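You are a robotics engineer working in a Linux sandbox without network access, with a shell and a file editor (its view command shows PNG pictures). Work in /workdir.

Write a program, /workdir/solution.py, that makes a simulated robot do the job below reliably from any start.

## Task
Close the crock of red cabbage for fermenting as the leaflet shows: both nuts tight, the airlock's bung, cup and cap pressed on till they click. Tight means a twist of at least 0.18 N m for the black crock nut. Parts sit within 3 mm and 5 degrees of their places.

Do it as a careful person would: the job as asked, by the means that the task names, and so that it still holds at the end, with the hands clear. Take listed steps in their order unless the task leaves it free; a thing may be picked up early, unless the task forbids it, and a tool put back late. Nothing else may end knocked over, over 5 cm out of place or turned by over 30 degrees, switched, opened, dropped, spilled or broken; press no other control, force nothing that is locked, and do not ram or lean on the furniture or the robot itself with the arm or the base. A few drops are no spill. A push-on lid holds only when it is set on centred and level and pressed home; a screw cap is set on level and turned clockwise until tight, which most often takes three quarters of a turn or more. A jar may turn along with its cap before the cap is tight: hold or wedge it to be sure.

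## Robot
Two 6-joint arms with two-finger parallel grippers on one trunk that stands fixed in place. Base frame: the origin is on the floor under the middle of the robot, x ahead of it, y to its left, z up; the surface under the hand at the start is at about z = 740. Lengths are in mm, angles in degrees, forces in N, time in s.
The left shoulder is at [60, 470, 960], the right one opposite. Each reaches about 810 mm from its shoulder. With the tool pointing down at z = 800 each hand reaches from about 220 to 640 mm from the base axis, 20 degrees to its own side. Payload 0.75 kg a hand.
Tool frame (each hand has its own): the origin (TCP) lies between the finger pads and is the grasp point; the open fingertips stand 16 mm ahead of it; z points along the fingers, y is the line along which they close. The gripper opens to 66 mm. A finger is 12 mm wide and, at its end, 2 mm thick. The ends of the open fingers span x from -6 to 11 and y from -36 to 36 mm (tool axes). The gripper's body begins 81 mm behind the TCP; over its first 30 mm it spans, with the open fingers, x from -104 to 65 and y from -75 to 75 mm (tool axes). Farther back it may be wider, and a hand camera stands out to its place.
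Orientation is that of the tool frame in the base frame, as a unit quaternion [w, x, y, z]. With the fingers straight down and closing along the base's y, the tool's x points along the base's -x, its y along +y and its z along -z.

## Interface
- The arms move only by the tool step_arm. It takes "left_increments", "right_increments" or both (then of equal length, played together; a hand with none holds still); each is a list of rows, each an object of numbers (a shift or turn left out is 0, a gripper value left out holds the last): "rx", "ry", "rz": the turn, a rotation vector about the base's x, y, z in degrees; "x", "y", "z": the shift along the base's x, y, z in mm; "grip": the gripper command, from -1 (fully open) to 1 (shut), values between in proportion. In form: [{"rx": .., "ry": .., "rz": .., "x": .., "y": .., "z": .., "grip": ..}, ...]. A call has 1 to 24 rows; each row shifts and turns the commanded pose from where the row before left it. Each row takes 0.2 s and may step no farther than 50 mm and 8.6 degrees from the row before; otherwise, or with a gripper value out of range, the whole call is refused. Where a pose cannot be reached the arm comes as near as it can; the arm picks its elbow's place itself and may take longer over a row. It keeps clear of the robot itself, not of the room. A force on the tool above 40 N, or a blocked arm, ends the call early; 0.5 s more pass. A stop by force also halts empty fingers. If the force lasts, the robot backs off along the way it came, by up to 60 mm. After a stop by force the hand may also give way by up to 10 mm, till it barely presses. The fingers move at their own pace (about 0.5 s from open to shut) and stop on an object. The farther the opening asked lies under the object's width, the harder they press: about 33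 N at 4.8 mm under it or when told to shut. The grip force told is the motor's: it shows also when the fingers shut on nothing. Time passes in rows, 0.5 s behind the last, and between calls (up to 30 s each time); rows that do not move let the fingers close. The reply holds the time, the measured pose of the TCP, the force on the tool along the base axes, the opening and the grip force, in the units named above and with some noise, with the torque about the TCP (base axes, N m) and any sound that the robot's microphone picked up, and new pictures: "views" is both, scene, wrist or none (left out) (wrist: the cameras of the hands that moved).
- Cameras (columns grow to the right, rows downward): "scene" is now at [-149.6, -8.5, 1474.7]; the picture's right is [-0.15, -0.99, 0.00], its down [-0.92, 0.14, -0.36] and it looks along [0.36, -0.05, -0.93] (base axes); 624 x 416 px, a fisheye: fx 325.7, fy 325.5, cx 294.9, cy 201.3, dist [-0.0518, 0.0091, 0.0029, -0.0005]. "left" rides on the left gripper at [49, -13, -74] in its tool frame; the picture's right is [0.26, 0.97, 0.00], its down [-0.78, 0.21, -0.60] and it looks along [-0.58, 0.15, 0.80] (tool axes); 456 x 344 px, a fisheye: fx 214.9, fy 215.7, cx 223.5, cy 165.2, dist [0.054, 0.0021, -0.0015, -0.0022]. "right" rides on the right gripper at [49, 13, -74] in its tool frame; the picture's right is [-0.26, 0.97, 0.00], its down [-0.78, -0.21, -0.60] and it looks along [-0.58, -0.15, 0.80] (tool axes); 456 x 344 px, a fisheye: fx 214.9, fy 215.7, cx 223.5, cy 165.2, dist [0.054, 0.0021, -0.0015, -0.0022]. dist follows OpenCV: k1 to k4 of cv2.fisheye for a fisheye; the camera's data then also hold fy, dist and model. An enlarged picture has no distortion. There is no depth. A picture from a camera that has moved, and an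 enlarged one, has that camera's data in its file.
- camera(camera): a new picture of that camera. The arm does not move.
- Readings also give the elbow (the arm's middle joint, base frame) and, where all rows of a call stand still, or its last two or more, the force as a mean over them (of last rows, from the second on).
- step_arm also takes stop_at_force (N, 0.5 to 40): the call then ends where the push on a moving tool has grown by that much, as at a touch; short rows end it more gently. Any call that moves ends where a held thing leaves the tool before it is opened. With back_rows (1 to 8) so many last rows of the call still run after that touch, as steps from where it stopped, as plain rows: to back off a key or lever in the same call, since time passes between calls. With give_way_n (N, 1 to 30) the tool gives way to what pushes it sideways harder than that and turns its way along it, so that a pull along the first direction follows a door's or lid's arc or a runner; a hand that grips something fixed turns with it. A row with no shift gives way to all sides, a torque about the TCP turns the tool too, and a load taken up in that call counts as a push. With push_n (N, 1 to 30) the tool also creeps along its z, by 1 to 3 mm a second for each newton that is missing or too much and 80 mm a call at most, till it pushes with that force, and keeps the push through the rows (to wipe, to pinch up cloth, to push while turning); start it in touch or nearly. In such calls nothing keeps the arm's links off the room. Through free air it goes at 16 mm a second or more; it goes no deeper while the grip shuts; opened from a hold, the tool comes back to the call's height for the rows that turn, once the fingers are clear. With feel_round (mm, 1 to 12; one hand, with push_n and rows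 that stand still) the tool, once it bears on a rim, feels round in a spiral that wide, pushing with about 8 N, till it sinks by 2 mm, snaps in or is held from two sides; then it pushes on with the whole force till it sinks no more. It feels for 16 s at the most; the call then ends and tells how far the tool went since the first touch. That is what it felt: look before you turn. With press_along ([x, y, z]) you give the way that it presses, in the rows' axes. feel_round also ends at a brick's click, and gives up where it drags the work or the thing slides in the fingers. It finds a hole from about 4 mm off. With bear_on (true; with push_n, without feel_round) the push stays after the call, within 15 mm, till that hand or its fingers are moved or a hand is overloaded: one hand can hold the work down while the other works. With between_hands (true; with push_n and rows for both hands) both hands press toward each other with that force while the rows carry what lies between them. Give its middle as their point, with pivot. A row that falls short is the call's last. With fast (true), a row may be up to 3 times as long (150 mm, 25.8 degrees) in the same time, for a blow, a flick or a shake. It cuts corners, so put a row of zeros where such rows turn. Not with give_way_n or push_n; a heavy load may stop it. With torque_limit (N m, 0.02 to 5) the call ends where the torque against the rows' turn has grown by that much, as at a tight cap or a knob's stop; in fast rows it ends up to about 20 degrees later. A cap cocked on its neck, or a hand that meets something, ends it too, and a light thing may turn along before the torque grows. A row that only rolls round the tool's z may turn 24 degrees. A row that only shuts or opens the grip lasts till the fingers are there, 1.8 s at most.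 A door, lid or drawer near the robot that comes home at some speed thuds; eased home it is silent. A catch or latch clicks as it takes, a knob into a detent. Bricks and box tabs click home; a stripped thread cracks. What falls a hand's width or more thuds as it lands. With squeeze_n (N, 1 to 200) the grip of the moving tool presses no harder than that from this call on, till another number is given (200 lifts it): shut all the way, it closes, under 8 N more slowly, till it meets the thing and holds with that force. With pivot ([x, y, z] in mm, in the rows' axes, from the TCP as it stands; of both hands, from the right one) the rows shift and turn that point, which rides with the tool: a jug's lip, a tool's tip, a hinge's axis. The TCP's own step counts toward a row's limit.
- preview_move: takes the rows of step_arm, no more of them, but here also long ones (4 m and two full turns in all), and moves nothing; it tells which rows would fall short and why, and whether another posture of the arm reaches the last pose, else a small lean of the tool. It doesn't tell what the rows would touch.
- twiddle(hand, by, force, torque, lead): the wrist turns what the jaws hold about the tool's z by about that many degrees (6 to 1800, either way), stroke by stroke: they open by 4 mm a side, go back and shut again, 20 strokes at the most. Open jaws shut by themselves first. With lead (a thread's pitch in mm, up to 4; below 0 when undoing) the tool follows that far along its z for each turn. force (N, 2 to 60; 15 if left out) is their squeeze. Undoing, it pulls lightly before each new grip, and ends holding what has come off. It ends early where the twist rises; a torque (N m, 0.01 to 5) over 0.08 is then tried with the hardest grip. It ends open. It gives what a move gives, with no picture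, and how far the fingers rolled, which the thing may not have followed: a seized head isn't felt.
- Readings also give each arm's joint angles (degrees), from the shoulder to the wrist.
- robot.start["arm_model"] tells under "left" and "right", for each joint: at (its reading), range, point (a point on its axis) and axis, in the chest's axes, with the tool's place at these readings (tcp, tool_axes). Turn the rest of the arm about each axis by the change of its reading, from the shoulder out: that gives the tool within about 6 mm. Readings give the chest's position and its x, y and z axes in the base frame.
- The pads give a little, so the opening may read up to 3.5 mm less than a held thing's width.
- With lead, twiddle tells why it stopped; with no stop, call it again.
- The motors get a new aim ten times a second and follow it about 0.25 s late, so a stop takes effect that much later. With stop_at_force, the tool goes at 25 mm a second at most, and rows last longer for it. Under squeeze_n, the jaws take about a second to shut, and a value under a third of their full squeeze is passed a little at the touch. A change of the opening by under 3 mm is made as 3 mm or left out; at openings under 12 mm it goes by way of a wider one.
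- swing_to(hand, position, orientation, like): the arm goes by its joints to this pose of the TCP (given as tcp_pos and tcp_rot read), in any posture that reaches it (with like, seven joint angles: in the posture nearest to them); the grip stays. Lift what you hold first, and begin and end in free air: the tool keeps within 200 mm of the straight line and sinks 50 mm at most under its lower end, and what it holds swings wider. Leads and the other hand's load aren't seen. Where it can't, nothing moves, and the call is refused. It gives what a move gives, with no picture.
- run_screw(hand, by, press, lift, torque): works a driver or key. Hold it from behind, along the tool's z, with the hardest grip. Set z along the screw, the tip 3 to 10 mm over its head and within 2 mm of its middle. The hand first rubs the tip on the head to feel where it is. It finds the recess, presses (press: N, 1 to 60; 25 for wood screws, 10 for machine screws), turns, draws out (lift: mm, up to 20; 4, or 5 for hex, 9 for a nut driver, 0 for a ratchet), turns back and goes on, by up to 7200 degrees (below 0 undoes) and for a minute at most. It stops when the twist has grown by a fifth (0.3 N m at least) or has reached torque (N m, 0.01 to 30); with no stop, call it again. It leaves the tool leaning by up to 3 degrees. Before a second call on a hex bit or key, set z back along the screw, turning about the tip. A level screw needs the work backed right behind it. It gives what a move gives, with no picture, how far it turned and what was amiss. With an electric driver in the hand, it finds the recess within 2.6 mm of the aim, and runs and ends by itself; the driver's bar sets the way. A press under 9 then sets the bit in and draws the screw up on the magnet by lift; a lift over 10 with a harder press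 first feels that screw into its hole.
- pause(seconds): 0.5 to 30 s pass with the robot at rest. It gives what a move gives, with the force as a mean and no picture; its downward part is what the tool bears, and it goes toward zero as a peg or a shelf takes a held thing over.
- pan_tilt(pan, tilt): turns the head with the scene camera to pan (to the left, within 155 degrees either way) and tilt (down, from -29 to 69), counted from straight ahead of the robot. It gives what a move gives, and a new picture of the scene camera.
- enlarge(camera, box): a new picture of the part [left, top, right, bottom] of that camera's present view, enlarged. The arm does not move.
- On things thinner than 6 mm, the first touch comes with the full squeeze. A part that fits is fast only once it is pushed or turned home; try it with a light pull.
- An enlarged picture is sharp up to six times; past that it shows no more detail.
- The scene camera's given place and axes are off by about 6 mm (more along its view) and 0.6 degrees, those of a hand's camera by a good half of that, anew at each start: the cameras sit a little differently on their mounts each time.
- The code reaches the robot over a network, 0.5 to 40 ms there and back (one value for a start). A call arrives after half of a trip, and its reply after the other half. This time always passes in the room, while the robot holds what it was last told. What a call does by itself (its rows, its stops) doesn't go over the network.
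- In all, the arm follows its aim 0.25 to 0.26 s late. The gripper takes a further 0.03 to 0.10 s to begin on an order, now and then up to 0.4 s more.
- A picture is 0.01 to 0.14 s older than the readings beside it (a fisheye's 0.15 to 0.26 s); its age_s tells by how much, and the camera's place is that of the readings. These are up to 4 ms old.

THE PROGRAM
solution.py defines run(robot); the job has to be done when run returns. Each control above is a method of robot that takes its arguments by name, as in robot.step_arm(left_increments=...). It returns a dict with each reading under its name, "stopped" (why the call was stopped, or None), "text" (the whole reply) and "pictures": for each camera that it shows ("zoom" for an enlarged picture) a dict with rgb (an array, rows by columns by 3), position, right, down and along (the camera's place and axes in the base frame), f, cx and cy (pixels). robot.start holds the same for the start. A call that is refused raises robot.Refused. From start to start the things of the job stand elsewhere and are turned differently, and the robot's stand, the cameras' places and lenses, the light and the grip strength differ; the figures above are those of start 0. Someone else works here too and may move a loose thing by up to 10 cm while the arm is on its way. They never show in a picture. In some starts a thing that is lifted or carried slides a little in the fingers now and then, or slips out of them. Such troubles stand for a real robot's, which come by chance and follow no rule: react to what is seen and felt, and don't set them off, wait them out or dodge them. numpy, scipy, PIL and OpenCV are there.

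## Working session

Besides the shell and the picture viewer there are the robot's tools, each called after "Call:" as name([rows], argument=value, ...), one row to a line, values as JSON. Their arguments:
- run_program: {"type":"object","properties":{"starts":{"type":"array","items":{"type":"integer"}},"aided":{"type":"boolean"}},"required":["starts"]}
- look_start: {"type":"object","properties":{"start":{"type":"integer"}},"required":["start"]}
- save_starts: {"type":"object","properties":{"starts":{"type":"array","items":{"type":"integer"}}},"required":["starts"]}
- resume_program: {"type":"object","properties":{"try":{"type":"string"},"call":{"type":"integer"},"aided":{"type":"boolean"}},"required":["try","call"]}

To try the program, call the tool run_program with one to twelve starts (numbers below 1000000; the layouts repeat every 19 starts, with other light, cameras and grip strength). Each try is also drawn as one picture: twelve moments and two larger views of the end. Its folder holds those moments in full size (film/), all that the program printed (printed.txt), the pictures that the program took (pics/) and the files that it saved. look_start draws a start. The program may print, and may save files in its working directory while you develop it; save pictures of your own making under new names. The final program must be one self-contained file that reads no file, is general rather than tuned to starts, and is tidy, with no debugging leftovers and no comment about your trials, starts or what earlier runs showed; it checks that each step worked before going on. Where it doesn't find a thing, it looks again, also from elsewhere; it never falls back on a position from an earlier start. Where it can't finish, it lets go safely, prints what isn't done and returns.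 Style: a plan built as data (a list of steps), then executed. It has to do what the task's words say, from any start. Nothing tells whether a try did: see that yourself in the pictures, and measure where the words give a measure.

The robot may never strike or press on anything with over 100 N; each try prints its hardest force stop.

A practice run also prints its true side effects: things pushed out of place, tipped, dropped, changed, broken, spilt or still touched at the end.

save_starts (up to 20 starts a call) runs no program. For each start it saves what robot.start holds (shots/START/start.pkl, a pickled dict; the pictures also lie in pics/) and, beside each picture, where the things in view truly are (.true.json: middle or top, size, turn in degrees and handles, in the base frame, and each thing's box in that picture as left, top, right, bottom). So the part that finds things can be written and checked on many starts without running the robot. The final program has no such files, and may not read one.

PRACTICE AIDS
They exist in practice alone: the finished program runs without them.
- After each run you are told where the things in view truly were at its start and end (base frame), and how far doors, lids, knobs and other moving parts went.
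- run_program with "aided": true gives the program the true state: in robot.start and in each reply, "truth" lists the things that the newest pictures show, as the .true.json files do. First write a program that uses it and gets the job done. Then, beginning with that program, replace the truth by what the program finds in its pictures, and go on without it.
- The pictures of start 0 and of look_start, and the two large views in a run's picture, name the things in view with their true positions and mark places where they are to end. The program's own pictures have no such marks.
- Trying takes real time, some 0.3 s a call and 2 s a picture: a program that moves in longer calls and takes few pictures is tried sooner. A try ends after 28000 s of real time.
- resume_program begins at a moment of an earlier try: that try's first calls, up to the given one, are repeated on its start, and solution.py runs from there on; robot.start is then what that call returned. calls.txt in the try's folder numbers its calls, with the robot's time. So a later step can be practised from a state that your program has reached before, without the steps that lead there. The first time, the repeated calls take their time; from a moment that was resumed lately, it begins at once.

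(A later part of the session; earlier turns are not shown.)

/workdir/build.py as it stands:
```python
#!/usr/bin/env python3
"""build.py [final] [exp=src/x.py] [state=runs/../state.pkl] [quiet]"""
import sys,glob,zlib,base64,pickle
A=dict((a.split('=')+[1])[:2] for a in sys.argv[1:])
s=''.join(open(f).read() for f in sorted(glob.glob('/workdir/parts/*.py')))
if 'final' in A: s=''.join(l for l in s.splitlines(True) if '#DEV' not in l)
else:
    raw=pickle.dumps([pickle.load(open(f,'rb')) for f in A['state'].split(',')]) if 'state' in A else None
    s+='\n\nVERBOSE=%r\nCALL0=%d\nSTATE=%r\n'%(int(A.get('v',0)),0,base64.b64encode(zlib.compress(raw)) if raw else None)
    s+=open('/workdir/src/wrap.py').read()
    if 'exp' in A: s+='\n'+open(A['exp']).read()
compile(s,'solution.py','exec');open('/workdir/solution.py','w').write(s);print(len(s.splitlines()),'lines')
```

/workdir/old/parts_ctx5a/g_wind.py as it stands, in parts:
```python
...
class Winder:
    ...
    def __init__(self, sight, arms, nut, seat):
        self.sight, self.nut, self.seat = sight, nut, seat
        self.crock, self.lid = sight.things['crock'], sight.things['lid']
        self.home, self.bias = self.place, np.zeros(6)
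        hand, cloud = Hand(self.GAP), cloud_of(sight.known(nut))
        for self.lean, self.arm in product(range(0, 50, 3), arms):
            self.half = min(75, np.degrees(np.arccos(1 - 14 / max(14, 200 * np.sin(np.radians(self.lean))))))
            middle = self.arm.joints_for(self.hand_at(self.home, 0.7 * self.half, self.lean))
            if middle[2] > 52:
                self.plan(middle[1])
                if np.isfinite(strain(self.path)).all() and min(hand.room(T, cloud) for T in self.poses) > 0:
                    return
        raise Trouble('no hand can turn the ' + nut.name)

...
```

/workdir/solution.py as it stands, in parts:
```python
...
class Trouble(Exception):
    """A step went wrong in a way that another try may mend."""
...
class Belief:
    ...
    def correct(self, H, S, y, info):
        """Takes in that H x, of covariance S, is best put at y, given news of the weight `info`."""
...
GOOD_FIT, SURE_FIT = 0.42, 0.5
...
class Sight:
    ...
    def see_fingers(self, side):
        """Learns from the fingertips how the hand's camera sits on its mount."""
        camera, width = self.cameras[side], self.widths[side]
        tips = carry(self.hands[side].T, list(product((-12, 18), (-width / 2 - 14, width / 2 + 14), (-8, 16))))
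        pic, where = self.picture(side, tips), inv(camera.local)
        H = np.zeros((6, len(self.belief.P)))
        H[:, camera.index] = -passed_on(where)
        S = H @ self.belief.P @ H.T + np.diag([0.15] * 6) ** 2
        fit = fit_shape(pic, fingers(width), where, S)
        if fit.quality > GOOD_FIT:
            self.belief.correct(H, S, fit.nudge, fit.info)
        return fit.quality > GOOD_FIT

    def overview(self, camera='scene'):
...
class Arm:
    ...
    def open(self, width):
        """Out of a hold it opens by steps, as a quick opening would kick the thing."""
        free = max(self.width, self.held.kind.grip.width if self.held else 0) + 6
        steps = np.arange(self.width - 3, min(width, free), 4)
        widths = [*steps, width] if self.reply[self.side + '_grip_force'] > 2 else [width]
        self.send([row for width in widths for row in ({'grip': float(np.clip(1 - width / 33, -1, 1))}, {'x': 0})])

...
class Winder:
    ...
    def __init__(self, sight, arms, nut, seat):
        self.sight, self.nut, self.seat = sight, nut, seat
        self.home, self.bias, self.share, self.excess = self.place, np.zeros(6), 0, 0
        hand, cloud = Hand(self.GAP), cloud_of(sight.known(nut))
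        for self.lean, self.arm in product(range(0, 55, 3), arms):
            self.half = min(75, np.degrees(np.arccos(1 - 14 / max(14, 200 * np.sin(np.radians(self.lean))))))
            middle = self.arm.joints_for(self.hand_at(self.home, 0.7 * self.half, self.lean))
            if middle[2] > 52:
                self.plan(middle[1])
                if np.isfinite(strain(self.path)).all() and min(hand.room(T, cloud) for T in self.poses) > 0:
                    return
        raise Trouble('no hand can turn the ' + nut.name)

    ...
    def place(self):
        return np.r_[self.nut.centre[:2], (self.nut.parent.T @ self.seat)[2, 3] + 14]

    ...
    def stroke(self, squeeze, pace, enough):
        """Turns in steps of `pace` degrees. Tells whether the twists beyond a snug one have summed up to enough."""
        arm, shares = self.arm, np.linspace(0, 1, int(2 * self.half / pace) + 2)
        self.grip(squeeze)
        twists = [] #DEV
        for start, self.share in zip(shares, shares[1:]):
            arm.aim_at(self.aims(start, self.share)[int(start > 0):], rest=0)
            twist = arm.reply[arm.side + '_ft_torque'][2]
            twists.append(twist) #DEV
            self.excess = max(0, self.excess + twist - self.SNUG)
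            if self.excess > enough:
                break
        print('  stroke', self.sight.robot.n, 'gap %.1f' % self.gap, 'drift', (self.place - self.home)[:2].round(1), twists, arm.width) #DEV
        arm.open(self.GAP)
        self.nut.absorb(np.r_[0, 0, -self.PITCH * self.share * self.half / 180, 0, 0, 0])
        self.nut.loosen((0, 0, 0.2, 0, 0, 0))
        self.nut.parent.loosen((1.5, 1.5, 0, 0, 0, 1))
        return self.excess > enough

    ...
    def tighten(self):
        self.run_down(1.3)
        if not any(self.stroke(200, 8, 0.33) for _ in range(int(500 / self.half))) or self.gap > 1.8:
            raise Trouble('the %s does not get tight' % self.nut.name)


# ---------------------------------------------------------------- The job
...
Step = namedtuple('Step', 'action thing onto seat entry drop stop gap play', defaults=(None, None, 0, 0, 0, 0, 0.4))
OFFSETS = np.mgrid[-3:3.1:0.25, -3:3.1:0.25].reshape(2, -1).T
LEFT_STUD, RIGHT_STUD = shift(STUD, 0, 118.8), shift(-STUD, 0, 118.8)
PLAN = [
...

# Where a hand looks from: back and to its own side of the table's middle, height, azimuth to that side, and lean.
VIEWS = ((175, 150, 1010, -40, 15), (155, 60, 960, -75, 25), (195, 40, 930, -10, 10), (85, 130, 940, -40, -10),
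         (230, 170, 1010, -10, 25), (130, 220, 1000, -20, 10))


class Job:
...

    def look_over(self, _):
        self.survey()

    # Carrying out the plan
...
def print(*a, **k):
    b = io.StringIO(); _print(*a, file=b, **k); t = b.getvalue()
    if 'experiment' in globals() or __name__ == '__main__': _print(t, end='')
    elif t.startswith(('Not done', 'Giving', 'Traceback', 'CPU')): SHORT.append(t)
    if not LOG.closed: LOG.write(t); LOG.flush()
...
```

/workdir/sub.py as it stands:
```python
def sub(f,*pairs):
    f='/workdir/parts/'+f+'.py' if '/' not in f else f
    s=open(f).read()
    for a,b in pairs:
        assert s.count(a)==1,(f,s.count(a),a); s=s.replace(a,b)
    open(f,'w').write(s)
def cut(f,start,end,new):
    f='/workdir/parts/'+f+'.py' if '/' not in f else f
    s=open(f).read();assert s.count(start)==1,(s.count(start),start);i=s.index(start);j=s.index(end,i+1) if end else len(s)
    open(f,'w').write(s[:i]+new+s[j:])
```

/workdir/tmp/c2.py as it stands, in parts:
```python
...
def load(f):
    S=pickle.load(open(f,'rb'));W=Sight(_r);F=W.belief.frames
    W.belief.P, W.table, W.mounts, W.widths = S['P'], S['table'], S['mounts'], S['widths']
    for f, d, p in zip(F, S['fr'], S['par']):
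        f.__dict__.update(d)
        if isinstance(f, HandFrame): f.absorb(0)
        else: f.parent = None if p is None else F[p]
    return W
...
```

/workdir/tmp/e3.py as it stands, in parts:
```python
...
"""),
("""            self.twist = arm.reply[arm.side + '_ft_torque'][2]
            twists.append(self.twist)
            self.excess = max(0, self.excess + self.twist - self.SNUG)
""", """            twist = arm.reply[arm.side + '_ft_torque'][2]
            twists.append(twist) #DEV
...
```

```bash
cd /workdir && cat > tmp/e6.py <<'EOF'
from sub import *
sub('e_sight', ("""            self.belief.correct(H, S, fit.nudge, fit.info)
        return fit.quality > GOOD_FIT
""", """            self.belief.correct(H, S, fit.nudge, fit.info)
"""))
sub('h_work', ("""    def look_over(self, _):
""", """    def look_over(self, _):
        \"\"\"Takes the hands clear, and sees that all has stayed in place.\"\"\"
"""), ("""OFFSETS = np.mgrid[-3:3.1:0.25, -3:3.1:0.25].reshape(2, -1).T
LEFT_STUD""", """LEFT_STUD"""), ("""]


# Where a hand looks from""", """]

# The sideways aims to choose from after a thing has missed its place.
OFFSETS = np.mgrid[-3:3.1:0.25, -3:3.1:0.25].reshape(2, -1).T

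# Where a hand looks from"""))
EOF
./py tmp/e6.py; python3 build.py final; python3 - <<'EOF'
import ast,re,collections
src=open('/workdir/solution.py').read();t=ast.parse(src)
words=collections.Counter(re.findall(r'[A-Za-z_]\w*',src))
for n in ast.walk(t):
    if isinstance(n,(ast.FunctionDef,ast.ClassDef)) and words[n.name]<2: print('unused',n.name)
    if isinstance(n,ast.Attribute) and isinstance(n.ctx,ast.Store) and words[n.attr]<2: print('unused attr',n.attr)
    if isinstance(n,ast.FunctionDef):
        loads={m.id for m in ast.walk(n) if isinstance(m,ast.Name) and isinstance(m.ctx,ast.Load)}
        for m in ast.walk(n):
            if isinstance(m,ast.Name) and isinstance(m.ctx,ast.Store) and m.id not in loads and m.id!='_': print('unused local',n.name,m.id)
        for a in n.args.args:
            if a.arg not in loads and a.arg not in('self','_'): print('unused arg',n.name,a.arg)
for n in t.body:
    if isinstance(n,ast.Assign):
        for m in ast.walk(n.targets[0]):
            if isinstance(m,ast.Name) and words[m.id]<2: print('unused const',m.id)
EOF
awk 'length>120{print FNR": "$0}' solution.py; grep -n "#" solution.py | grep -v -- "-----"; sed -n '/def find(self/,/return thing.known/p' solution.py
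```

```text
1936 lines
156:# Materials: their colours and speckle, and how they stand out from the table in their features.
310:# mark: a telling patch: its colour against the table's, its inner and outer radius, and its height.
311:# period: the turn that changes nothing (0: any). rests, props: its tilts when it lies free, and when it is held up.
312:# A grip has a width, a depth between the fingertips, heights to choose from, and a distance from the axis. The jaws
313:# may shut by `give` more than the width. Heights past the second are good only for a move on the table.
636:    SPREAD = np.r_[1, 1, 1, 3, 3, 4,                # the joints' offsets
637:                   0, 0.2, 0.3, 1, 1, 0,            # their sag, for each N m
638:                   [0.004] * 6,                     # the scale of their readings
639:                   1.5, 1.5, 1.5, 0.2, 0.2, 0.2,    # the place of the shoulder
640:                   0.8, 0.8, 0.8, 0.2, 0.2, 0.2]    # a rest that changes along the way
1520:# The thing goes onto another, to a seat in that one's frame, where it has some play. The heights count from the seat:
1521:# at `entry` it begins to go in; it is let go at `drop`, or else lowered till it bears, which is at `stop` before it is
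1522:# turned or pressed. A nut is first run down to `gap` only: alone, it would lever the lid up on the other side.
1542:# The sideways aims to choose from after a thing has missed its place.
1545:# Where a hand looks from: back and to its own side of the table's middle, height, azimuth to that side, and lean.
1565:    # Finding things
1641:    # Taking things up and putting them down
1722:    # Setting a thing onto another
1819:    # The actions of the plan
1882:    # Carrying out the plan
    def find(self, thing, pic, colours):
        """Looks for the thing all over the table. Weak spots are tried only where the strong ones give nothing sure."""
        spots, finds = self.spots(pic, colours, thing), []
        if thing.name == 'holder' and self.things['cup'].known:
            spots.insert(0, (0.1, np.r_[self.things['cup'].centre[:2], TABLE + 14]))
        for rank, (value, X) in enumerate(spots):
            if (rank < 3 and value > 0.55 * spots[0][0]) or not any(find.merit > 0.7 for find in finds):
                finds += self.finds_at(pic.camera, thing, X, 0.3 * value)
        thing.known = bool(finds)
        if finds:
            best = max(finds, key=lambda find: find.merit)
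            thing.put(best.T, best.sigma)
            self.belief.correct(best.H, best.S, best.fit.nudge, best.fit.info)
        return thing.known
```

```bash
cd /workdir && sed -n '980,986p' runs/052_start1053/calls.txt | cut -c1-400; ls runs/052_start1053/pics | head -3; ls runs/052_start1053/pics | wc -l; ls runs/052_start1053/film; du -sh runs; df -h /workdir | tail -1
```

```text
980 1345.6 s enlarge
981 1347.7 s step_arm
982 1348.7 s step_arm
983 1349.5 s step_arm
984 1350.2 s step_arm
985 1352.9 s step_arm
986 1355.2 s step_arm
000_left.json
000_left.png
000_right.json
714
00_0s.png
01_42s.png
02_98s.png
03_180s.png
04_280s.png
05_448s.png
06_650s.png
07_810s.png
08_1001s.png
09_1302s.png
10_1605s.png
11_1892s.png
17G	runs
/dev/vda        252G   19G   64G  23% /
```

```bash
cd /workdir && cat > tmp/e7.py <<'EOF'
from sub import *
sub('g_wind', ("""            twist = arm.reply[arm.side + '_ft_torque'][2]
            twists.append(twist) #DEV
            self.excess = max(0, self.excess + twist - self.SNUG)
""", """            self.twist = arm.reply[arm.side + '_ft_torque'][2]
            twists.append(self.twist) #DEV
            self.excess = max(0, self.excess + self.twist - self.SNUG)
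"""),
("""        self.home, self.bias, self.share, self.excess = self.place, np.zeros(6), 0, 0
""", """        self.home, self.bias = self.place, np.zeros(6)
        self.share = self.twist = self.excess = 0
"""),
("""            raise Trouble('the %s does not get tight' % self.nut.name)
""", """            raise Trouble('the %s does not get tight' % self.nut.name)
        print('The %s is tight at %.2f N m' % (self.nut.name, self.twist))
"""))
EOF
./py tmp/e7.py; python3 build.py final; cp solution.py old/final_053.py; cp -r parts old/parts_053
```

```text
1938 lines
```

Call:
run_program(starts=[1059,1060,1061,1062,1063,1064,1065,1066,1067,1068,1069,1070])

```text
start 1059: the program ran to its end; ended at 1611 s after 1297 calls; force stops 0; side effects: none; picture: runs/053_start1059/film.png
truly, at the start (base frame, mm): red cabbage crock middle [480.0, 145.0, 806.0], turned -90.0 degrees; cabbage press middle [292.0, 427.0, 761.0], turned 167.0 degrees; crock weight middle [325.0, 307.0, 752.0], turned -170.0 degrees; crock gasket middle [483.0, 378.0, 744.0], turned -20.0 degrees; crock lid middle [500.0, -73.0, 754.0], turned 4.0 degrees; airlock float middle [275.0, -111.0, 759.0], turned 36.0 degrees; black crock nut middle [308.0, 153.0, 749.0], turned 103.0 degrees; black crock nut middle [349.0, 225.0, 749.0], turned 68.0 degrees; airlock bung middle [278.0, 77.0, 752.0], turned -99.0 degrees; airlock cup middle [284.0, -6.0, 775.0], turned -152.0 degrees; airlock cap middle [331.0, -108.0, 750.0], turned 175.0 degrees; airlock holder middle [316.0, 2.0, 750.0], turned -98.0 degrees; fermenting crock leaflet middle [679.0, 170.0, 943.0], turned -90.0 degrees
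truly, at the end (base frame, mm): red cabbage crock middle [479.0, 145.0, 806.0], turned -89.0 degrees; cabbage press middle [477.0, 146.0, 816.0], turned -121.0 degrees; crock weight middle [477.0, 146.0, 812.0], turned -175.0 degrees; crock gasket middle [478.0, 146.0, 844.0], turned -41.0 degrees; crock lid middle [479.0, 144.0, 863.0], turned -89.0 degrees; airlock float middle [478.0, 144.0, 920.0], turned 106.0 degrees; black crock nut middle [481.0, 51.0, 868.0], turned 28.0 degrees; black crock nut middle [477.0, 240.0, 868.0], turned 87.0 degrees; airlock bung middle [479.0, 144.0, 877.0], turned -23.0 degrees; airlock cup middle [478.0, 144.0, 904.0], turned -146.0 degrees; airlock cap middle [478.0, 144.0, 936.0], turned -155.0 degrees
truly, parts that move: light switch rocker turns from -7 (shut) to 7 (open) degrees: 7 at the start, 7 to 7 on the way, 7 at the end
The left nut is tight at 0.47 N m
The right nut is tight at 0.59 N m
The left nut is tight at 0.55 N m

start 1060: the program ran to its end; ended at 1891 s after 1576 calls; force stops 0; side effects: none; picture: runs/053_start1060/film.png
truly, at the start (base frame, mm): red cabbage crock middle [508.0, 39.0, 806.0], turned 103.0 degrees; cabbage press middle [372.0, 269.0, 761.0], turned -85.0 degrees; crock weight middle [356.0, 140.0, 752.0], turned 97.0 degrees; crock gasket middle [550.0, 256.0, 744.0], turned -92.0 degrees; crock lid middle [511.0, -208.0, 754.0], turned -1.0 degrees; airlock float middle [307.0, -63.0, 759.0], turned -28.0 degrees; black crock nut middle [370.0, 58.0, 749.0], turned 89.0 degrees; black crock nut middle [305.0, 45.0, 749.0], turned 86.0 degrees; airlock bung middle [371.0, -48.0, 752.0], turned 25.0 degrees; airlock cup middle [343.0, -166.0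, 760.0], turned 45.0 degrees; airlock cap middle [348.0, -300.0, 750.0], turned -116.0 degrees; airlock holder middle [360.0, -122.0, 750.0], turned -89.0 degrees; fermenting crock leaflet middle [729.0, 20.0, 943.0], turned -90.0 degrees
truly, at the end (base frame, mm): red cabbage crock middle [506.0, 35.0, 806.0], turned 101.0 degrees; cabbage press middle [506.0, 36.0, 816.0], turned -33.0 degrees; crock weight middle [506.0, 36.0, 812.0], turned 169.0 degrees; crock gasket middle [505.0, 35.0, 844.0], turned -89.0 degrees; crock lid middle [506.0, 37.0, 863.0], turned -80.0 degrees; airlock float middle [507.0, 36.0, 920.0], turned 29.0 degrees; black crock nut middle [489.0, 129.0, 868.0], turned -53.0 degrees; black crock nut middle [524.0, -58.0, 868.0], turned 87.0 degrees; airlock bung middle [506.0, 37.0, 877.0], turned 25.0 degrees; airlock cup middle [506.0, 36.0, 904.0], turned -123.0 degrees; airlock cap middle [506.0, 36.0, 936.0], turned 174.0 degrees
truly, parts that move: light switch rocker turns from -7 (shut) to 7 (open) degrees: 7 at the start, 7 to 7 on the way, 7 at the end
Trouble: the right arm was stopped: stopped in row 6 (right hand): the held thing left the tool; the commanded pose is now the measured one
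The left nut is tight at 0.41 N m
The right nut is tight at 0.59 N m
The left nut is tight at 0.52 N m

start 1061: the program ran to its end; ended at 1646 s after 1346 calls; force stops 0; side effects: none; picture: runs/053_start1061/film.png
truly, at the start (base frame, mm): red cabbage crock middle [483.0, 53.0, 806.0], turned -91.0 degrees; cabbage press middle [346.0, 326.0, 761.0], turned -2.0 degrees; crock weight middle [331.0, 199.0, 752.0], turned -101.0 degrees; crock gasket middle [508.0, 302.0, 744.0], turned -90.0 degrees; crock lid middle [497.0, -149.0, 754.0], turned 0.0 degrees; airlock float middle [433.0, -274.0, 759.0], turned 102.0 degrees; black crock nut middle [324.0, 0.0, 749.0], turned 157.0 degrees; black crock nut middle [265.0, 18.0, 749.0], turned 171.0 degrees; airlock bung middle [327.0, -137.0, 752.0], turned -90.0 degrees; airlock cup middle [311.0, 98.0, 760.0], turned -84.0 degrees; airlock cap middle [297.0, -199.0, 750.0], turned -101.0 degrees; airlock holder middle [310.0, -75.0, 750.0], turned -90.0 degrees; fermenting crock leaflet middle [694.0, 76.0, 943.0], turned -89.0 degrees
truly, at the end (base frame, mm): red cabbage crock middle [486.0, 54.0, 806.0], turned -90.0 degrees; cabbage press middle [486.0, 54.0, 816.0], turned 38.0 degrees; crock weight middle [485.0, 54.0, 812.0], turned -52.0 degrees; crock gasket middle [485.0, 55.0, 844.0], turned -35.0 degrees; crock lid middle [487.0, 55.0, 863.0], turned 89.0 degrees; airlock float middle [485.0, 54.0, 920.0], turned -153.0 degrees; black crock nut middle [487.0, 149.0, 868.0], turned 41.0 degrees; black crock nut middle [486.0, -41.0, 868.0], turned 94.0 degrees; airlock bung middle [487.0, 55.0, 877.0], turned -38.0 degrees; airlock cup middle [486.0, 55.0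, 904.0], turned 74.0 degrees; airlock cap middle [486.0, 55.0, 936.0], turned 173.0 degrees
truly, parts that move: light switch rocker turns from -7 (shut) to 7 (open) degrees: 7 at the start, 7 to 7 on the way, 7 at the end
The left nut is tight at 0.46 N m
The right nut is tight at 0.49 N m
The left nut is tight at 0.47 N m

start 1062: the program ran to its end; ended at 1865 s after 1532 calls; force stops 0; side effects: none; picture: runs/053_start1062/film.png
truly, at the start (base frame, mm): red cabbage crock middle [477.0, 95.0, 806.0], turned -89.0 degrees; cabbage press middle [346.0, 312.0, 761.0], turned -101.0 degrees; crock weight middle [321.0, 139.0, 752.0], turned -16.0 degrees; crock gasket middle [521.0, 306.0, 744.0], turned -100.0 degrees; crock lid middle [513.0, -171.0, 754.0], turned 5.0 degrees; airlock float middle [448.0, -43.0, 759.0], turned -178.0 degrees; black crock nut middle [318.0, 67.0, 749.0], turned -63.0 degrees; black crock nut middle [265.0, 74.0, 749.0], turned 177.0 degrees; airlock bung middle [315.0, -10.0, 752.0], turned -105.0 degrees; airlock cup middle [308.0, -94.0, 776.0], turned -70.0 degrees; airlock cap middle [345.0, -203.0, 750.0], turned -125.0 degrees; airlock holder middle [308.0, -94.0, 750.0], turned -70.0 degrees; fermenting crock leaflet middle [685.0, 64.0, 943.0], turned -89.0 degrees; light switch rocker middle [784.0, -150.0, 1193.0], turned to 7.0 degrees (shut -7.0, open 7.0)
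truly, at the end (base frame, mm): red cabbage crock middle [483.0, 94.0, 806.0], turned -85.0 degrees; cabbage press middle [483.0, 94.0, 816.0], turned -116.0 degrees; crock weight middle [483.0, 94.0, 812.0], turned 4.0 degrees; crock gasket middle [482.0, 94.0, 844.0], turned -65.0 degrees; crock lid middle [483.0, 94.0, 863.0], turned 95.0 degrees; airlock float middle [482.0, 92.0, 920.0], turned 110.0 degrees; black crock nut middle [474.0, 189.0, 868.0], turned -98.0 degrees; black crock nut middle [492.0, 0.0, 868.0], turned 134.0 degrees; airlock bung middle [483.0, 94.0, 877.0], turned -110.0 degrees; airlock cup middle [483.0, 94.0, 904.0], turned -46.0 degrees; airlock cap middle [483.0, 93.0, 936.0], turned 151.0 degrees
truly, parts that move: light switch rocker turns from -7 (shut) to 7 (open) degrees: 7 at the start, 7 to 7 on the way, 7 at the end
The left nut is tight at 0.41 N m
The right nut is tight at 0.44 N m
The left nut is tight at 0.48 N m

start 1063: the program ran to its end; ended at 1824 s after 1524 calls; force stops 0; side effects: none; picture: runs/053_start1063/film.png
truly, at the start (base frame, mm): red cabbage crock middle [522.0, 6.0, 806.0], turned -89.0 degrees; cabbage press middle [368.0, 311.0, 761.0], turned 119.0 degrees; crock weight middle [327.0, 156.0, 752.0], turned 173.0 degrees; crock gasket middle [558.0, 252.0, 744.0], turned -90.0 degrees; crock lid middle [547.0, -226.0, 754.0], turned 2.0 degrees; airlock float middle [391.0, -197.0, 759.0], turned -87.0 degrees; black crock nut middle [359.0, 90.0, 749.0], turned 173.0 degrees; black crock nut middle [325.0, 17.0, 749.0], turned -82.0 degrees; airlock bung middle [400.0, -42.0, 752.0], turned 111.0 degrees; airlock cup middle [318.0, -56.0, 760.0],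 turned -143.0 degrees; airlock cap middle [342.0, -270.0, 750.0], turned 166.0 degrees; airlock holder middle [360.0, -125.0, 750.0], turned -90.0 degrees; fermenting crock leaflet middle [732.0, 17.0, 943.0], turned -88.0 degrees
truly, at the end (base frame, mm): red cabbage crock middle [519.0, 3.0, 806.0], turned -91.0 degrees; cabbage press middle [518.0, 4.0, 816.0], turned 169.0 degrees; crock weight middle [519.0, 5.0, 812.0], turned -128.0 degrees; crock gasket middle [518.0, 4.0, 844.0], turned -159.0 degrees; crock lid middle [520.0, 4.0, 863.0], turned 89.0 degrees; airlock float middle [518.0, 5.0, 921.0], turned -8.0 degrees; black crock nut middle [520.0, 98.0, 868.0], turned 94.0 degrees; black crock nut middle [518.0, -92.0, 868.0], turned -162.0 degrees; airlock bung middle [519.0, 4.0, 878.0], turned 94.0 degrees; airlock cup middle [518.0, 4.0, 905.0], turned -159.0 degrees; airlock cap middle [517.0, 4.0, 937.0], turned -98.0 degrees
truly, parts that move: light switch rocker turns from -7 (shut) to 7 (open) degrees: 7 at the start, 7 to 7 on the way, 7 at the end
The left nut is tight at 0.43 N m
The right nut is tight at 0.45 N m
The left nut is tight at 0.47 N m

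start 1064: the program ran to its end; ended at 1989 s after 1652 calls; force stops 0; side effects: none; picture: runs/053_start1064/film.png
truly, at the start (base frame, mm): red cabbage crock middle [521.0, 12.0, 806.0], turned -88.0 degrees; cabbage press middle [389.0, 269.0, 761.0], turned 71.0 degrees; crock weight middle [375.0, 141.0, 752.0], turned 174.0 degrees; crock gasket middle [558.0, 252.0, 744.0], turned -90.0 degrees; crock lid middle [567.0, -228.0, 754.0], turned 4.0 degrees; airlock float middle [303.0, -204.0, 759.0], turned 47.0 degrees; black crock nut middle [372.0, 35.0, 749.0], turned -126.0 degrees; black crock nut middle [336.0, -29.0, 749.0], turned 49.0 degrees; airlock bung middle [400.0, -36.0, 752.0], turned 125.0 degrees; airlock cup middle [317.0, -104.0, 760.0], turned -44.0 degrees; airlock cap middle [342.0, -295.0, 750.0], turned 82.0 degrees; airlock holder middle [360.0, -125.0, 750.0], turned -90.0 degrees; fermenting crock leaflet middle [748.0, 29.0, 943.0], turned -91.0 degrees
truly, at the end (base frame, mm): red cabbage crock middle [524.0, 10.0, 806.0], turned -88.0 degrees; cabbage press middle [524.0, 12.0, 816.0], turned -6.0 degrees; crock weight middle [525.0, 13.0, 812.0], turned 121.0 degrees; crock gasket middle [523.0, 11.0, 844.0], turned -53.0 degrees; crock lid middle [525.0, 11.0, 863.0], turned 92.0 degrees; airlock float middle [521.0, 9.0, 921.0], turned -133.0 degrees; black crock nut middle [521.0, 105.0, 868.0], turned 148.0 degrees; black crock nut middle [527.0, -85.0, 868.0], turned 6.0 degrees; airlock bung middle [524.0, 11.0, 878.0], turned 99.0 degrees; airlock cup middle [523.0, 11.0, 905.0], turned -126.0 degrees; airlock cap middle [521.0, 10.0, 936.0], turned 9.0 degrees
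truly, parts that move: light switch rocker turns from -7 (shut) to 7 (open) degrees: 7 at the start, 7 to 7 on the way, 7 at the end
The left nut is tight at 0.49 N m
The right nut is tight at 0.41 N m
The left nut is tight at 0.47 N m

start 1065: the program ran to its end; ended at 2064 s after 1640 calls; force stops 0; side effects: none; picture: runs/053_start1065/film.png
truly, at the start (base frame, mm): red cabbage crock middle [528.0, 43.0, 806.0], turned -96.0 degrees; cabbage press middle [394.0, 275.0, 761.0], turned -85.0 degrees; crock weight middle [377.0, 145.0, 752.0], turned -22.0 degrees; crock gasket middle [558.0, 252.0, 744.0], turned -90.0 degrees; crock lid middle [543.0, -192.0, 754.0], turned -5.0 degrees; airlock float middle [335.0, -1.0, 759.0], turned 63.0 degrees; black crock nut middle [362.0, 71.0, 749.0], turned -161.0 degrees; black crock nut middle [308.0, 103.0, 749.0], turned -103.0 degrees; airlock bung middle [372.0, -65.0, 752.0], turned 36.0 degrees; airlock cup middle [336.0, -210.0, 760.0], turned -102.0 degrees; airlock cap middle [345.0, -258.0, 750.0], turned 72.0 degrees; airlock holder middle [331.0, -133.0, 750.0], turned -93.0 degrees
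truly, at the end (base frame, mm): red cabbage crock middle [528.0, 38.0, 806.0], turned -98.0 degrees; cabbage press middle [528.0, 39.0, 816.0], turned -157.0 degrees; crock weight middle [529.0, 39.0, 812.0], turned -73.0 degrees; crock gasket middle [529.0, 39.0, 844.0], turned -79.0 degrees; crock lid middle [528.0, 39.0, 863.0], turned 83.0 degrees; airlock float middle [527.0, 38.0, 920.0], turned 15.0 degrees; black crock nut middle [515.0, -56.0, 868.0], turned 167.0 degrees; black crock nut middle [540.0, 132.0, 868.0], turned 60.0 degrees; airlock bung middle [528.0, 39.0, 877.0], turned 26.0 degrees; airlock cup middle [527.0, 38.0, 904.0], turned -23.0 degrees; airlock cap middle [526.0, 38.0, 936.0], turned -9.0 degrees
truly, parts that move: light switch rocker turns from -7 (shut) to 7 (open) degrees: 7 at the start, 7 to 7 on the way, 7 at the end
Trouble: the gasket does not sit in its place
The left nut is tight at 0.51 N m
The right nut is tight at 0.38 N m
The left nut is tight at 0.42 N m

start 1066: the program ran to its end; ended at 1972 s after 1605 calls; force stops 0; side effects: none; picture: runs/053_start1066/film.png
truly, at the start (base frame, mm): red cabbage crock middle [581.0, 195.0, 806.0], turned -94.0 degrees; cabbage press middle [419.0, 440.0, 761.0], turned -87.0 degrees; crock weight middle [396.0, 302.0, 752.0], turned 23.0 degrees; crock gasket middle [607.0, 418.0, 744.0], turned -95.0 degrees; crock lid middle [613.0, -81.0, 754.0], turned 2.0 degrees; airlock float middle [363.0, -59.0, 759.0], turned 89.0 degrees; black crock nut middle [434.0, 134.0, 749.0], turned 21.0 degrees; black crock nut middle [362.0, 173.0, 749.0], turned 169.0 degrees; airlock bung middle [565.0, 43.0, 752.0], turned 179.0 degrees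; airlock cup middle [431.0, -35.0, 760.0], turned 4.0 degrees; airlock cap middle [384.0, -130.0, 750.0], turned -118.0 degrees; airlock holder middle [410.0, 25.0, 750.0], turned -90.0 degrees
truly, at the end (base frame, mm): red cabbage crock middle [576.0, 195.0, 806.0], turned -95.0 degrees; cabbage press middle [575.0, 195.0, 816.0], turned -56.0 degrees; crock weight middle [576.0, 195.0, 812.0], turned 89.0 degrees; crock gasket middle [575.0, 197.0, 844.0], turned -66.0 degrees; crock lid middle [576.0, 195.0, 863.0], turned 85.0 degrees; airlock float middle [577.0, 195.0, 920.0], turned 129.0 degrees; black crock nut middle [568.0, 100.0, 868.0], turned -37.0 degrees; black crock nut middle [584.0, 290.0, 868.0], turned 89.0 degrees; airlock bung middle [576.0, 195.0, 877.0], turned 116.0 degrees; airlock cup middle [575.0, 195.0, 904.0], turned 115.0 degrees; airlock cap middle [575.0, 195.0, 936.0], turned -98.0 degrees
truly, parts that move: light switch rocker turns from -7 (shut) to 7 (open) degrees: 7 at the start, 7 to 7 on the way, 7 at the end
The left nut is tight at 0.49 N m
The right nut is tight at 0.48 N m
The left nut is tight at 0.50 N m

start 1067: the program ran to its end; ended at 1776 s after 1488 calls; force stops 0; side effects: none; picture: runs/053_start1067/film.png
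truly, at the start (base frame, mm): red cabbage crock middle [475.0, 70.0, 806.0], turned -90.0 degrees; cabbage press middle [298.0, 314.0, 761.0], turned -91.0 degrees; crock weight middle [321.0, 197.0, 752.0], turned -70.0 degrees; crock gasket middle [502.0, 302.0, 744.0], turned 51.0 degrees; crock lid middle [513.0, -156.0, 754.0], turned 2.0 degrees; airlock float middle [362.0, -68.0, 759.0], turned 119.0 degrees; black crock nut middle [286.0, 86.0, 749.0], turned -68.0 degrees; black crock nut middle [357.0, 27.0, 749.0], turned -15.0 degrees; airlock bung middle [345.0, 99.0, 752.0], turned -121.0 degrees; airlock cup middle [282.0, -151.0, 760.0], turned 141.0 degrees; airlock cap middle [316.0, -211.0, 750.0], turned -20.0 degrees; airlock holder middle [297.0, -58.0, 750.0], turned -82.0 degrees; fermenting crock leaflet middle [677.0, 80.0, 943.0], turned -90.0 degrees
truly, at the end (base frame, mm): red cabbage crock middle [475.0, 65.0, 806.0], turned -90.0 degrees; cabbage press middle [474.0, 66.0, 816.0], turned -36.0 degrees; crock weight middle [474.0, 67.0, 812.0], turned -16.0 degrees; crock gasket middle [474.0, 66.0, 844.0], turned 84.0 degrees; crock lid middle [476.0, 67.0, 863.0], turned 91.0 degrees; airlock float middle [476.0, 65.0, 921.0], turned 138.0 degrees; black crock nut middle [476.0, -30.0, 868.0], turned -123.0 degrees; black crock nut middle [475.0, 160.0, 868.0], turned -148.0 degrees; airlock bung middle [475.0, 66.0, 877.0], turned -124.0 degrees; airlock cup middle [475.0, 66.0, 905.0], turned 9.0 degrees; airlock cap middle [474.0, 65.0, 936.0], turned -110.0 degrees
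truly, parts that move: light switch rocker turns from -7 (shut) to 7 (open) degrees: 7 at the start, 7 to 7 on the way, 7 at the end
The left nut is tight at 0.49 N m
The right nut is tight at 0.47 N m
The left nut is tight at 0.43 N m

start 1068: the program ran to its end; ended at 2152 s after 1735 calls; force stops 0; side effects: none; picture: runs/053_start1068/film.png
truly, at the start (base frame, mm): red cabbage crock middle [564.0, 79.0, 806.0], turned -92.0 degrees; cabbage press middle [417.0, 330.0, 761.0], turned -94.0 degrees; crock weight middle [410.0, 223.0, 752.0], turned -84.0 degrees; crock gasket middle [573.0, 295.0, 744.0], turned -88.0 degrees; crock lid middle [593.0, -152.0, 754.0], turned -3.0 degrees; airlock float middle [357.0, -134.0, 759.0], turned 122.0 degrees; black crock nut middle [405.0, 4.0, 749.0], turned 174.0 degrees; black crock nut middle [431.0, 94.0, 749.0], turned -82.0 degrees; airlock bung middle [442.0, -217.0, 752.0], turned 79.0 degrees; airlock cup middle [415.0, -88.0, 776.0], turned -80.0 degrees; airlock cap middle [375.0, -214.0, 750.0], turned 30.0 degrees; airlock holder middle [415.0, -88.0, 750.0], turned -80.0 degrees
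truly, at the end (base frame, mm): red cabbage crock middle [563.0, 74.0, 806.0], turned -92.0 degrees; cabbage press middle [563.0, 74.0, 816.0], turned -51.0 degrees; crock weight middle [562.0, 74.0, 812.0], turned -30.0 degrees; crock gasket middle [562.0, 74.0, 844.0], turned -61.0 degrees; crock lid middle [564.0, 75.0, 863.0], turned -92.0 degrees; airlock float middle [562.0, 76.0, 920.0], turned 150.0 degrees; black crock nut middle [560.0, -21.0, 868.0], turned -163.0 degrees; black crock nut middle [566.0, 168.0, 868.0], turned 143.0 degrees; airlock bung middle [564.0, 75.0, 877.0], turned 157.0 degrees; airlock cup middle [564.0, 75.0, 904.0], turned -52.0 degrees; airlock cap middle [564.0, 75.0, 936.0], turned 33.0 degrees
truly, parts that move: light switch rocker turns from -7 (shut) to 7 (open) degrees: 7 at the start, 7 to 7 on the way, 7 at the end
The left nut is tight at 0.41 N m
The right nut is tight at 0.67 N m
The left nut is tight at 0.38 N m

start 1069: the program ran to its end; ended at 1983 s after 1596 calls; force stops 0; side effects: none; picture: runs/053_start1069/film.png
truly, at the start (base frame, mm): red cabbage crock middle [532.0, -47.0, 806.0], turned -88.0 degrees; cabbage press middle [391.0, 230.0, 761.0], turned 176.0 degrees; crock weight middle [369.0, 104.0, 752.0], turned -6.0 degrees; crock gasket middle [558.0, 202.0, 744.0], turned -90.0 degrees; crock lid middle [556.0, -276.0, 754.0], turned -3.0 degrees; airlock float middle [411.0, -259.0, 759.0], turned 10.0 degrees; black crock nut middle [383.0, -27.0, 749.0], turned -167.0 degrees; black crock nut middle [444.0, 127.0, 749.0], turned -118.0 degrees; airlock bung middle [322.0, 0.0, 752.0], turned 175.0 degrees; airlock cup middle [329.0, -192.0, 764.0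], turned -120.0 degrees; airlock cap middle [345.0, -329.0, 750.0], turned -44.0 degrees; airlock holder middle [371.0, -180.0, 750.0], turned -74.0 degrees; fermenting crock leaflet middle [729.0, -30.0, 943.0], turned -90.0 degrees
truly, at the end (base frame, mm): red cabbage crock middle [543.0, -54.0, 806.0], turned -76.0 degrees; cabbage press middle [543.0, -55.0, 816.0], turned 119.0 degrees; crock weight middle [543.0, -55.0, 812.0], turned -23.0 degrees; crock gasket middle [543.0, -54.0, 844.0], turned -42.0 degrees; crock lid middle [542.0, -53.0, 863.0], turned 103.0 degrees; airlock float middle [543.0, -54.0, 920.0], turned -53.0 degrees; black crock nut middle [565.0, -147.0, 868.0], turned -176.0 degrees; black crock nut middle [520.0, 38.0, 868.0], turned 111.0 degrees; airlock bung middle [542.0, -53.0, 877.0], turned 122.0 degrees; airlock cup middle [542.0, -53.0, 904.0], turned 161.0 degrees; airlock cap middle [542.0, -53.0, 936.0], turned 115.0 degrees
truly, parts that move: light switch rocker turns from -7 (shut) to 7 (open) degrees: 7 at the start, 7 to 7 on the way, 7 at the end
The left nut is tight at 0.47 N m
The right nut is tight at 0.50 N m
The left nut is tight at 0.57 N m

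start 1070: the program ran to its end; ended at 1772 s after 1455 calls; force stops 0; side effects: none; picture: runs/053_start1070/film.png
truly, at the start (base frame, mm): red cabbage crock middle [473.0, 79.0, 806.0], turned -92.0 degrees; cabbage press middle [342.0, 331.0, 761.0], turned -88.0 degrees; crock weight middle [329.0, 195.0, 752.0], turned -45.0 degrees; crock gasket middle [519.0, 290.0, 744.0], turned -95.0 degrees; crock lid middle [497.0, -151.0, 754.0], turned -7.0 degrees; airlock float middle [349.0, -213.0, 759.0], turned -175.0 degrees; black crock nut middle [340.0, 115.0, 749.0], turned -4.0 degrees; black crock nut middle [265.0, -9.0, 749.0], turned 102.0 degrees; airlock bung middle [330.0, 30.0, 752.0], turned -169.0 degrees; airlock cup middle [315.0, -145.0, 776.0], turned -67.0 degrees; airlock cap middle [282.0, -221.0, 750.0], turned 83.0 degrees; airlock holder middle [315.0, -145.0, 750.0], turned -67.0 degrees; fermenting crock leaflet middle [678.0, 77.0, 943.0], turned -89.0 degrees
truly, at the end (base frame, mm): red cabbage crock middle [476.0, 82.0, 806.0], turned -90.0 degrees; cabbage press middle [475.0, 83.0, 816.0], turned -157.0 degrees; crock weight middle [475.0, 84.0, 812.0], turned -74.0 degrees; crock gasket middle [475.0, 81.0, 844.0], turned -68.0 degrees; crock lid middle [475.0, 83.0, 863.0], turned -90.0 degrees; airlock float middle [472.0, 80.0, 920.0], turned 111.0 degrees; black crock nut middle [476.0, -13.0, 868.0], turned -78.0 degrees; black crock nut middle [476.0, 177.0, 868.0], turned -58.0 degrees; airlock bung middle [475.0, 83.0, 878.0], turned 164.0 degrees; airlock cup middle [474.0, 82.0, 905.0], turned -47.0 degrees; airlock cap middle [474.0, 81.0, 936.0], turned 3.0 degrees
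truly, parts that move: light switch rocker turns from -7 (shut) to 7 (open) degrees: 7 at the start, 7 to 7 on the way, 7 at the end
The left nut is tight at 0.27 N m
The right nut is tight at 0.55 N m
The left nut is tight at 0.42 N m
```

```bash
cd /workdir && cat > tmp/fl.py <<'EOF'
import pickle,glob,sys,re,numpy as np
out=[]
for d in sorted(glob.glob('/workdir/runs/04[5-9]_*'))+sorted(glob.glob('/workdir/runs/05[0-9]_*')):
    try: L=pickle.load(open(d+'/log.pkl','rb'))
    except: continue
    T={}
    for l in L:
        for t in l[3].get('truth') or []: T[t['name'].split()[-1]]=t
    if 'cap' not in T or abs(T['cap']['centre'][2]-936)>2 or abs(T['float']['centre'][2]-920)>2: continue
    c={k:np.array(T[k]['centre'][:2]) for k in T if 'centre' in T[k]}
    n=np.linalg.norm
    out.append((n(c['float']-(c['cup']+c['cap'])/2),n(c['float']-c['crock']),n(c['cap']-c['crock']),n(c['press']-c['crock']),n(c['weight']-c['crock']),n(c['gasket']-c['crock']),n(c['lid']-c['crock']),T['cap']['tilt']))
out=np.array(out);np.set_printoptions(precision=1,suppress=True,linewidth=200)
for k,name in enumerate('float-axis float-crock cap-crock press weight gasket lid tilt'.split()): print(name,np.sort(out[:,k])[::-1][:16],'mean %.1f'%out[:,k].mean(),len(out))
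EOF
python3 tmp/fl.py; ls runs/053_start1070 runs/053_start1070/film
```

```text
float-axis [2.5 2.2 2.1 2.1 2.  2.  2.  1.8 1.8 1.8 1.8 1.8 1.8 1.8 1.8 1.8] mean 1.3 43
float-crock [4.5 4.1 3.6 3.6 3.6 3.6 3.2 3.2 3.  2.8 2.2 2.2 2.2 2.2 2.2 2.2] mean 1.9 43
cap-crock [4.5 3.2 3.2 3.2 3.2 3.2 3.  2.2 2.2 2.2 2.2 2.2 2.2 2.  2.  2. ] mean 1.7 43
press [2.8 2.2 2.2 2.2 2.2 2.2 2.  2.  2.  2.  2.  2.  2.  1.4 1.4 1.4] mean 1.4 43
weight [3.6 3.6 3.2 3.2 3.  3.  2.8 2.8 2.2 2.2 2.2 2.2 2.2 2.2 2.2 2.2] mean 1.8 43
gasket [2.2 2.2 2.2 2.2 2.2 2.2 2.2 2.  2.  2.  2.  1.4 1.4 1.4 1.4 1.4] mean 1.4 43
lid [2.  1.4 1.4 1.4 1.4 1.4 1.4 1.4 1.4 1.4 1.4 1.4 1.4 1.4 1.  1. ] mean 1.0 43
tilt [3. 3. 3. 2. 2. 2. 2. 2. 2. 2. 2. 2. 2. 1. 1. 1.] mean 1.3 43
runs/053_start1070:
calls.txt
film
film.png
pics
printed.txt
solution.py

runs/053_start1070/film:
00_0s.png
01_43s.png
02_96s.png
03_153s.png
04_244s.png
05_384s.png
06_621s.png
07_771s.png
08_953s.png
09_1176s.png
10_1449s.png
11_1772s.png
```

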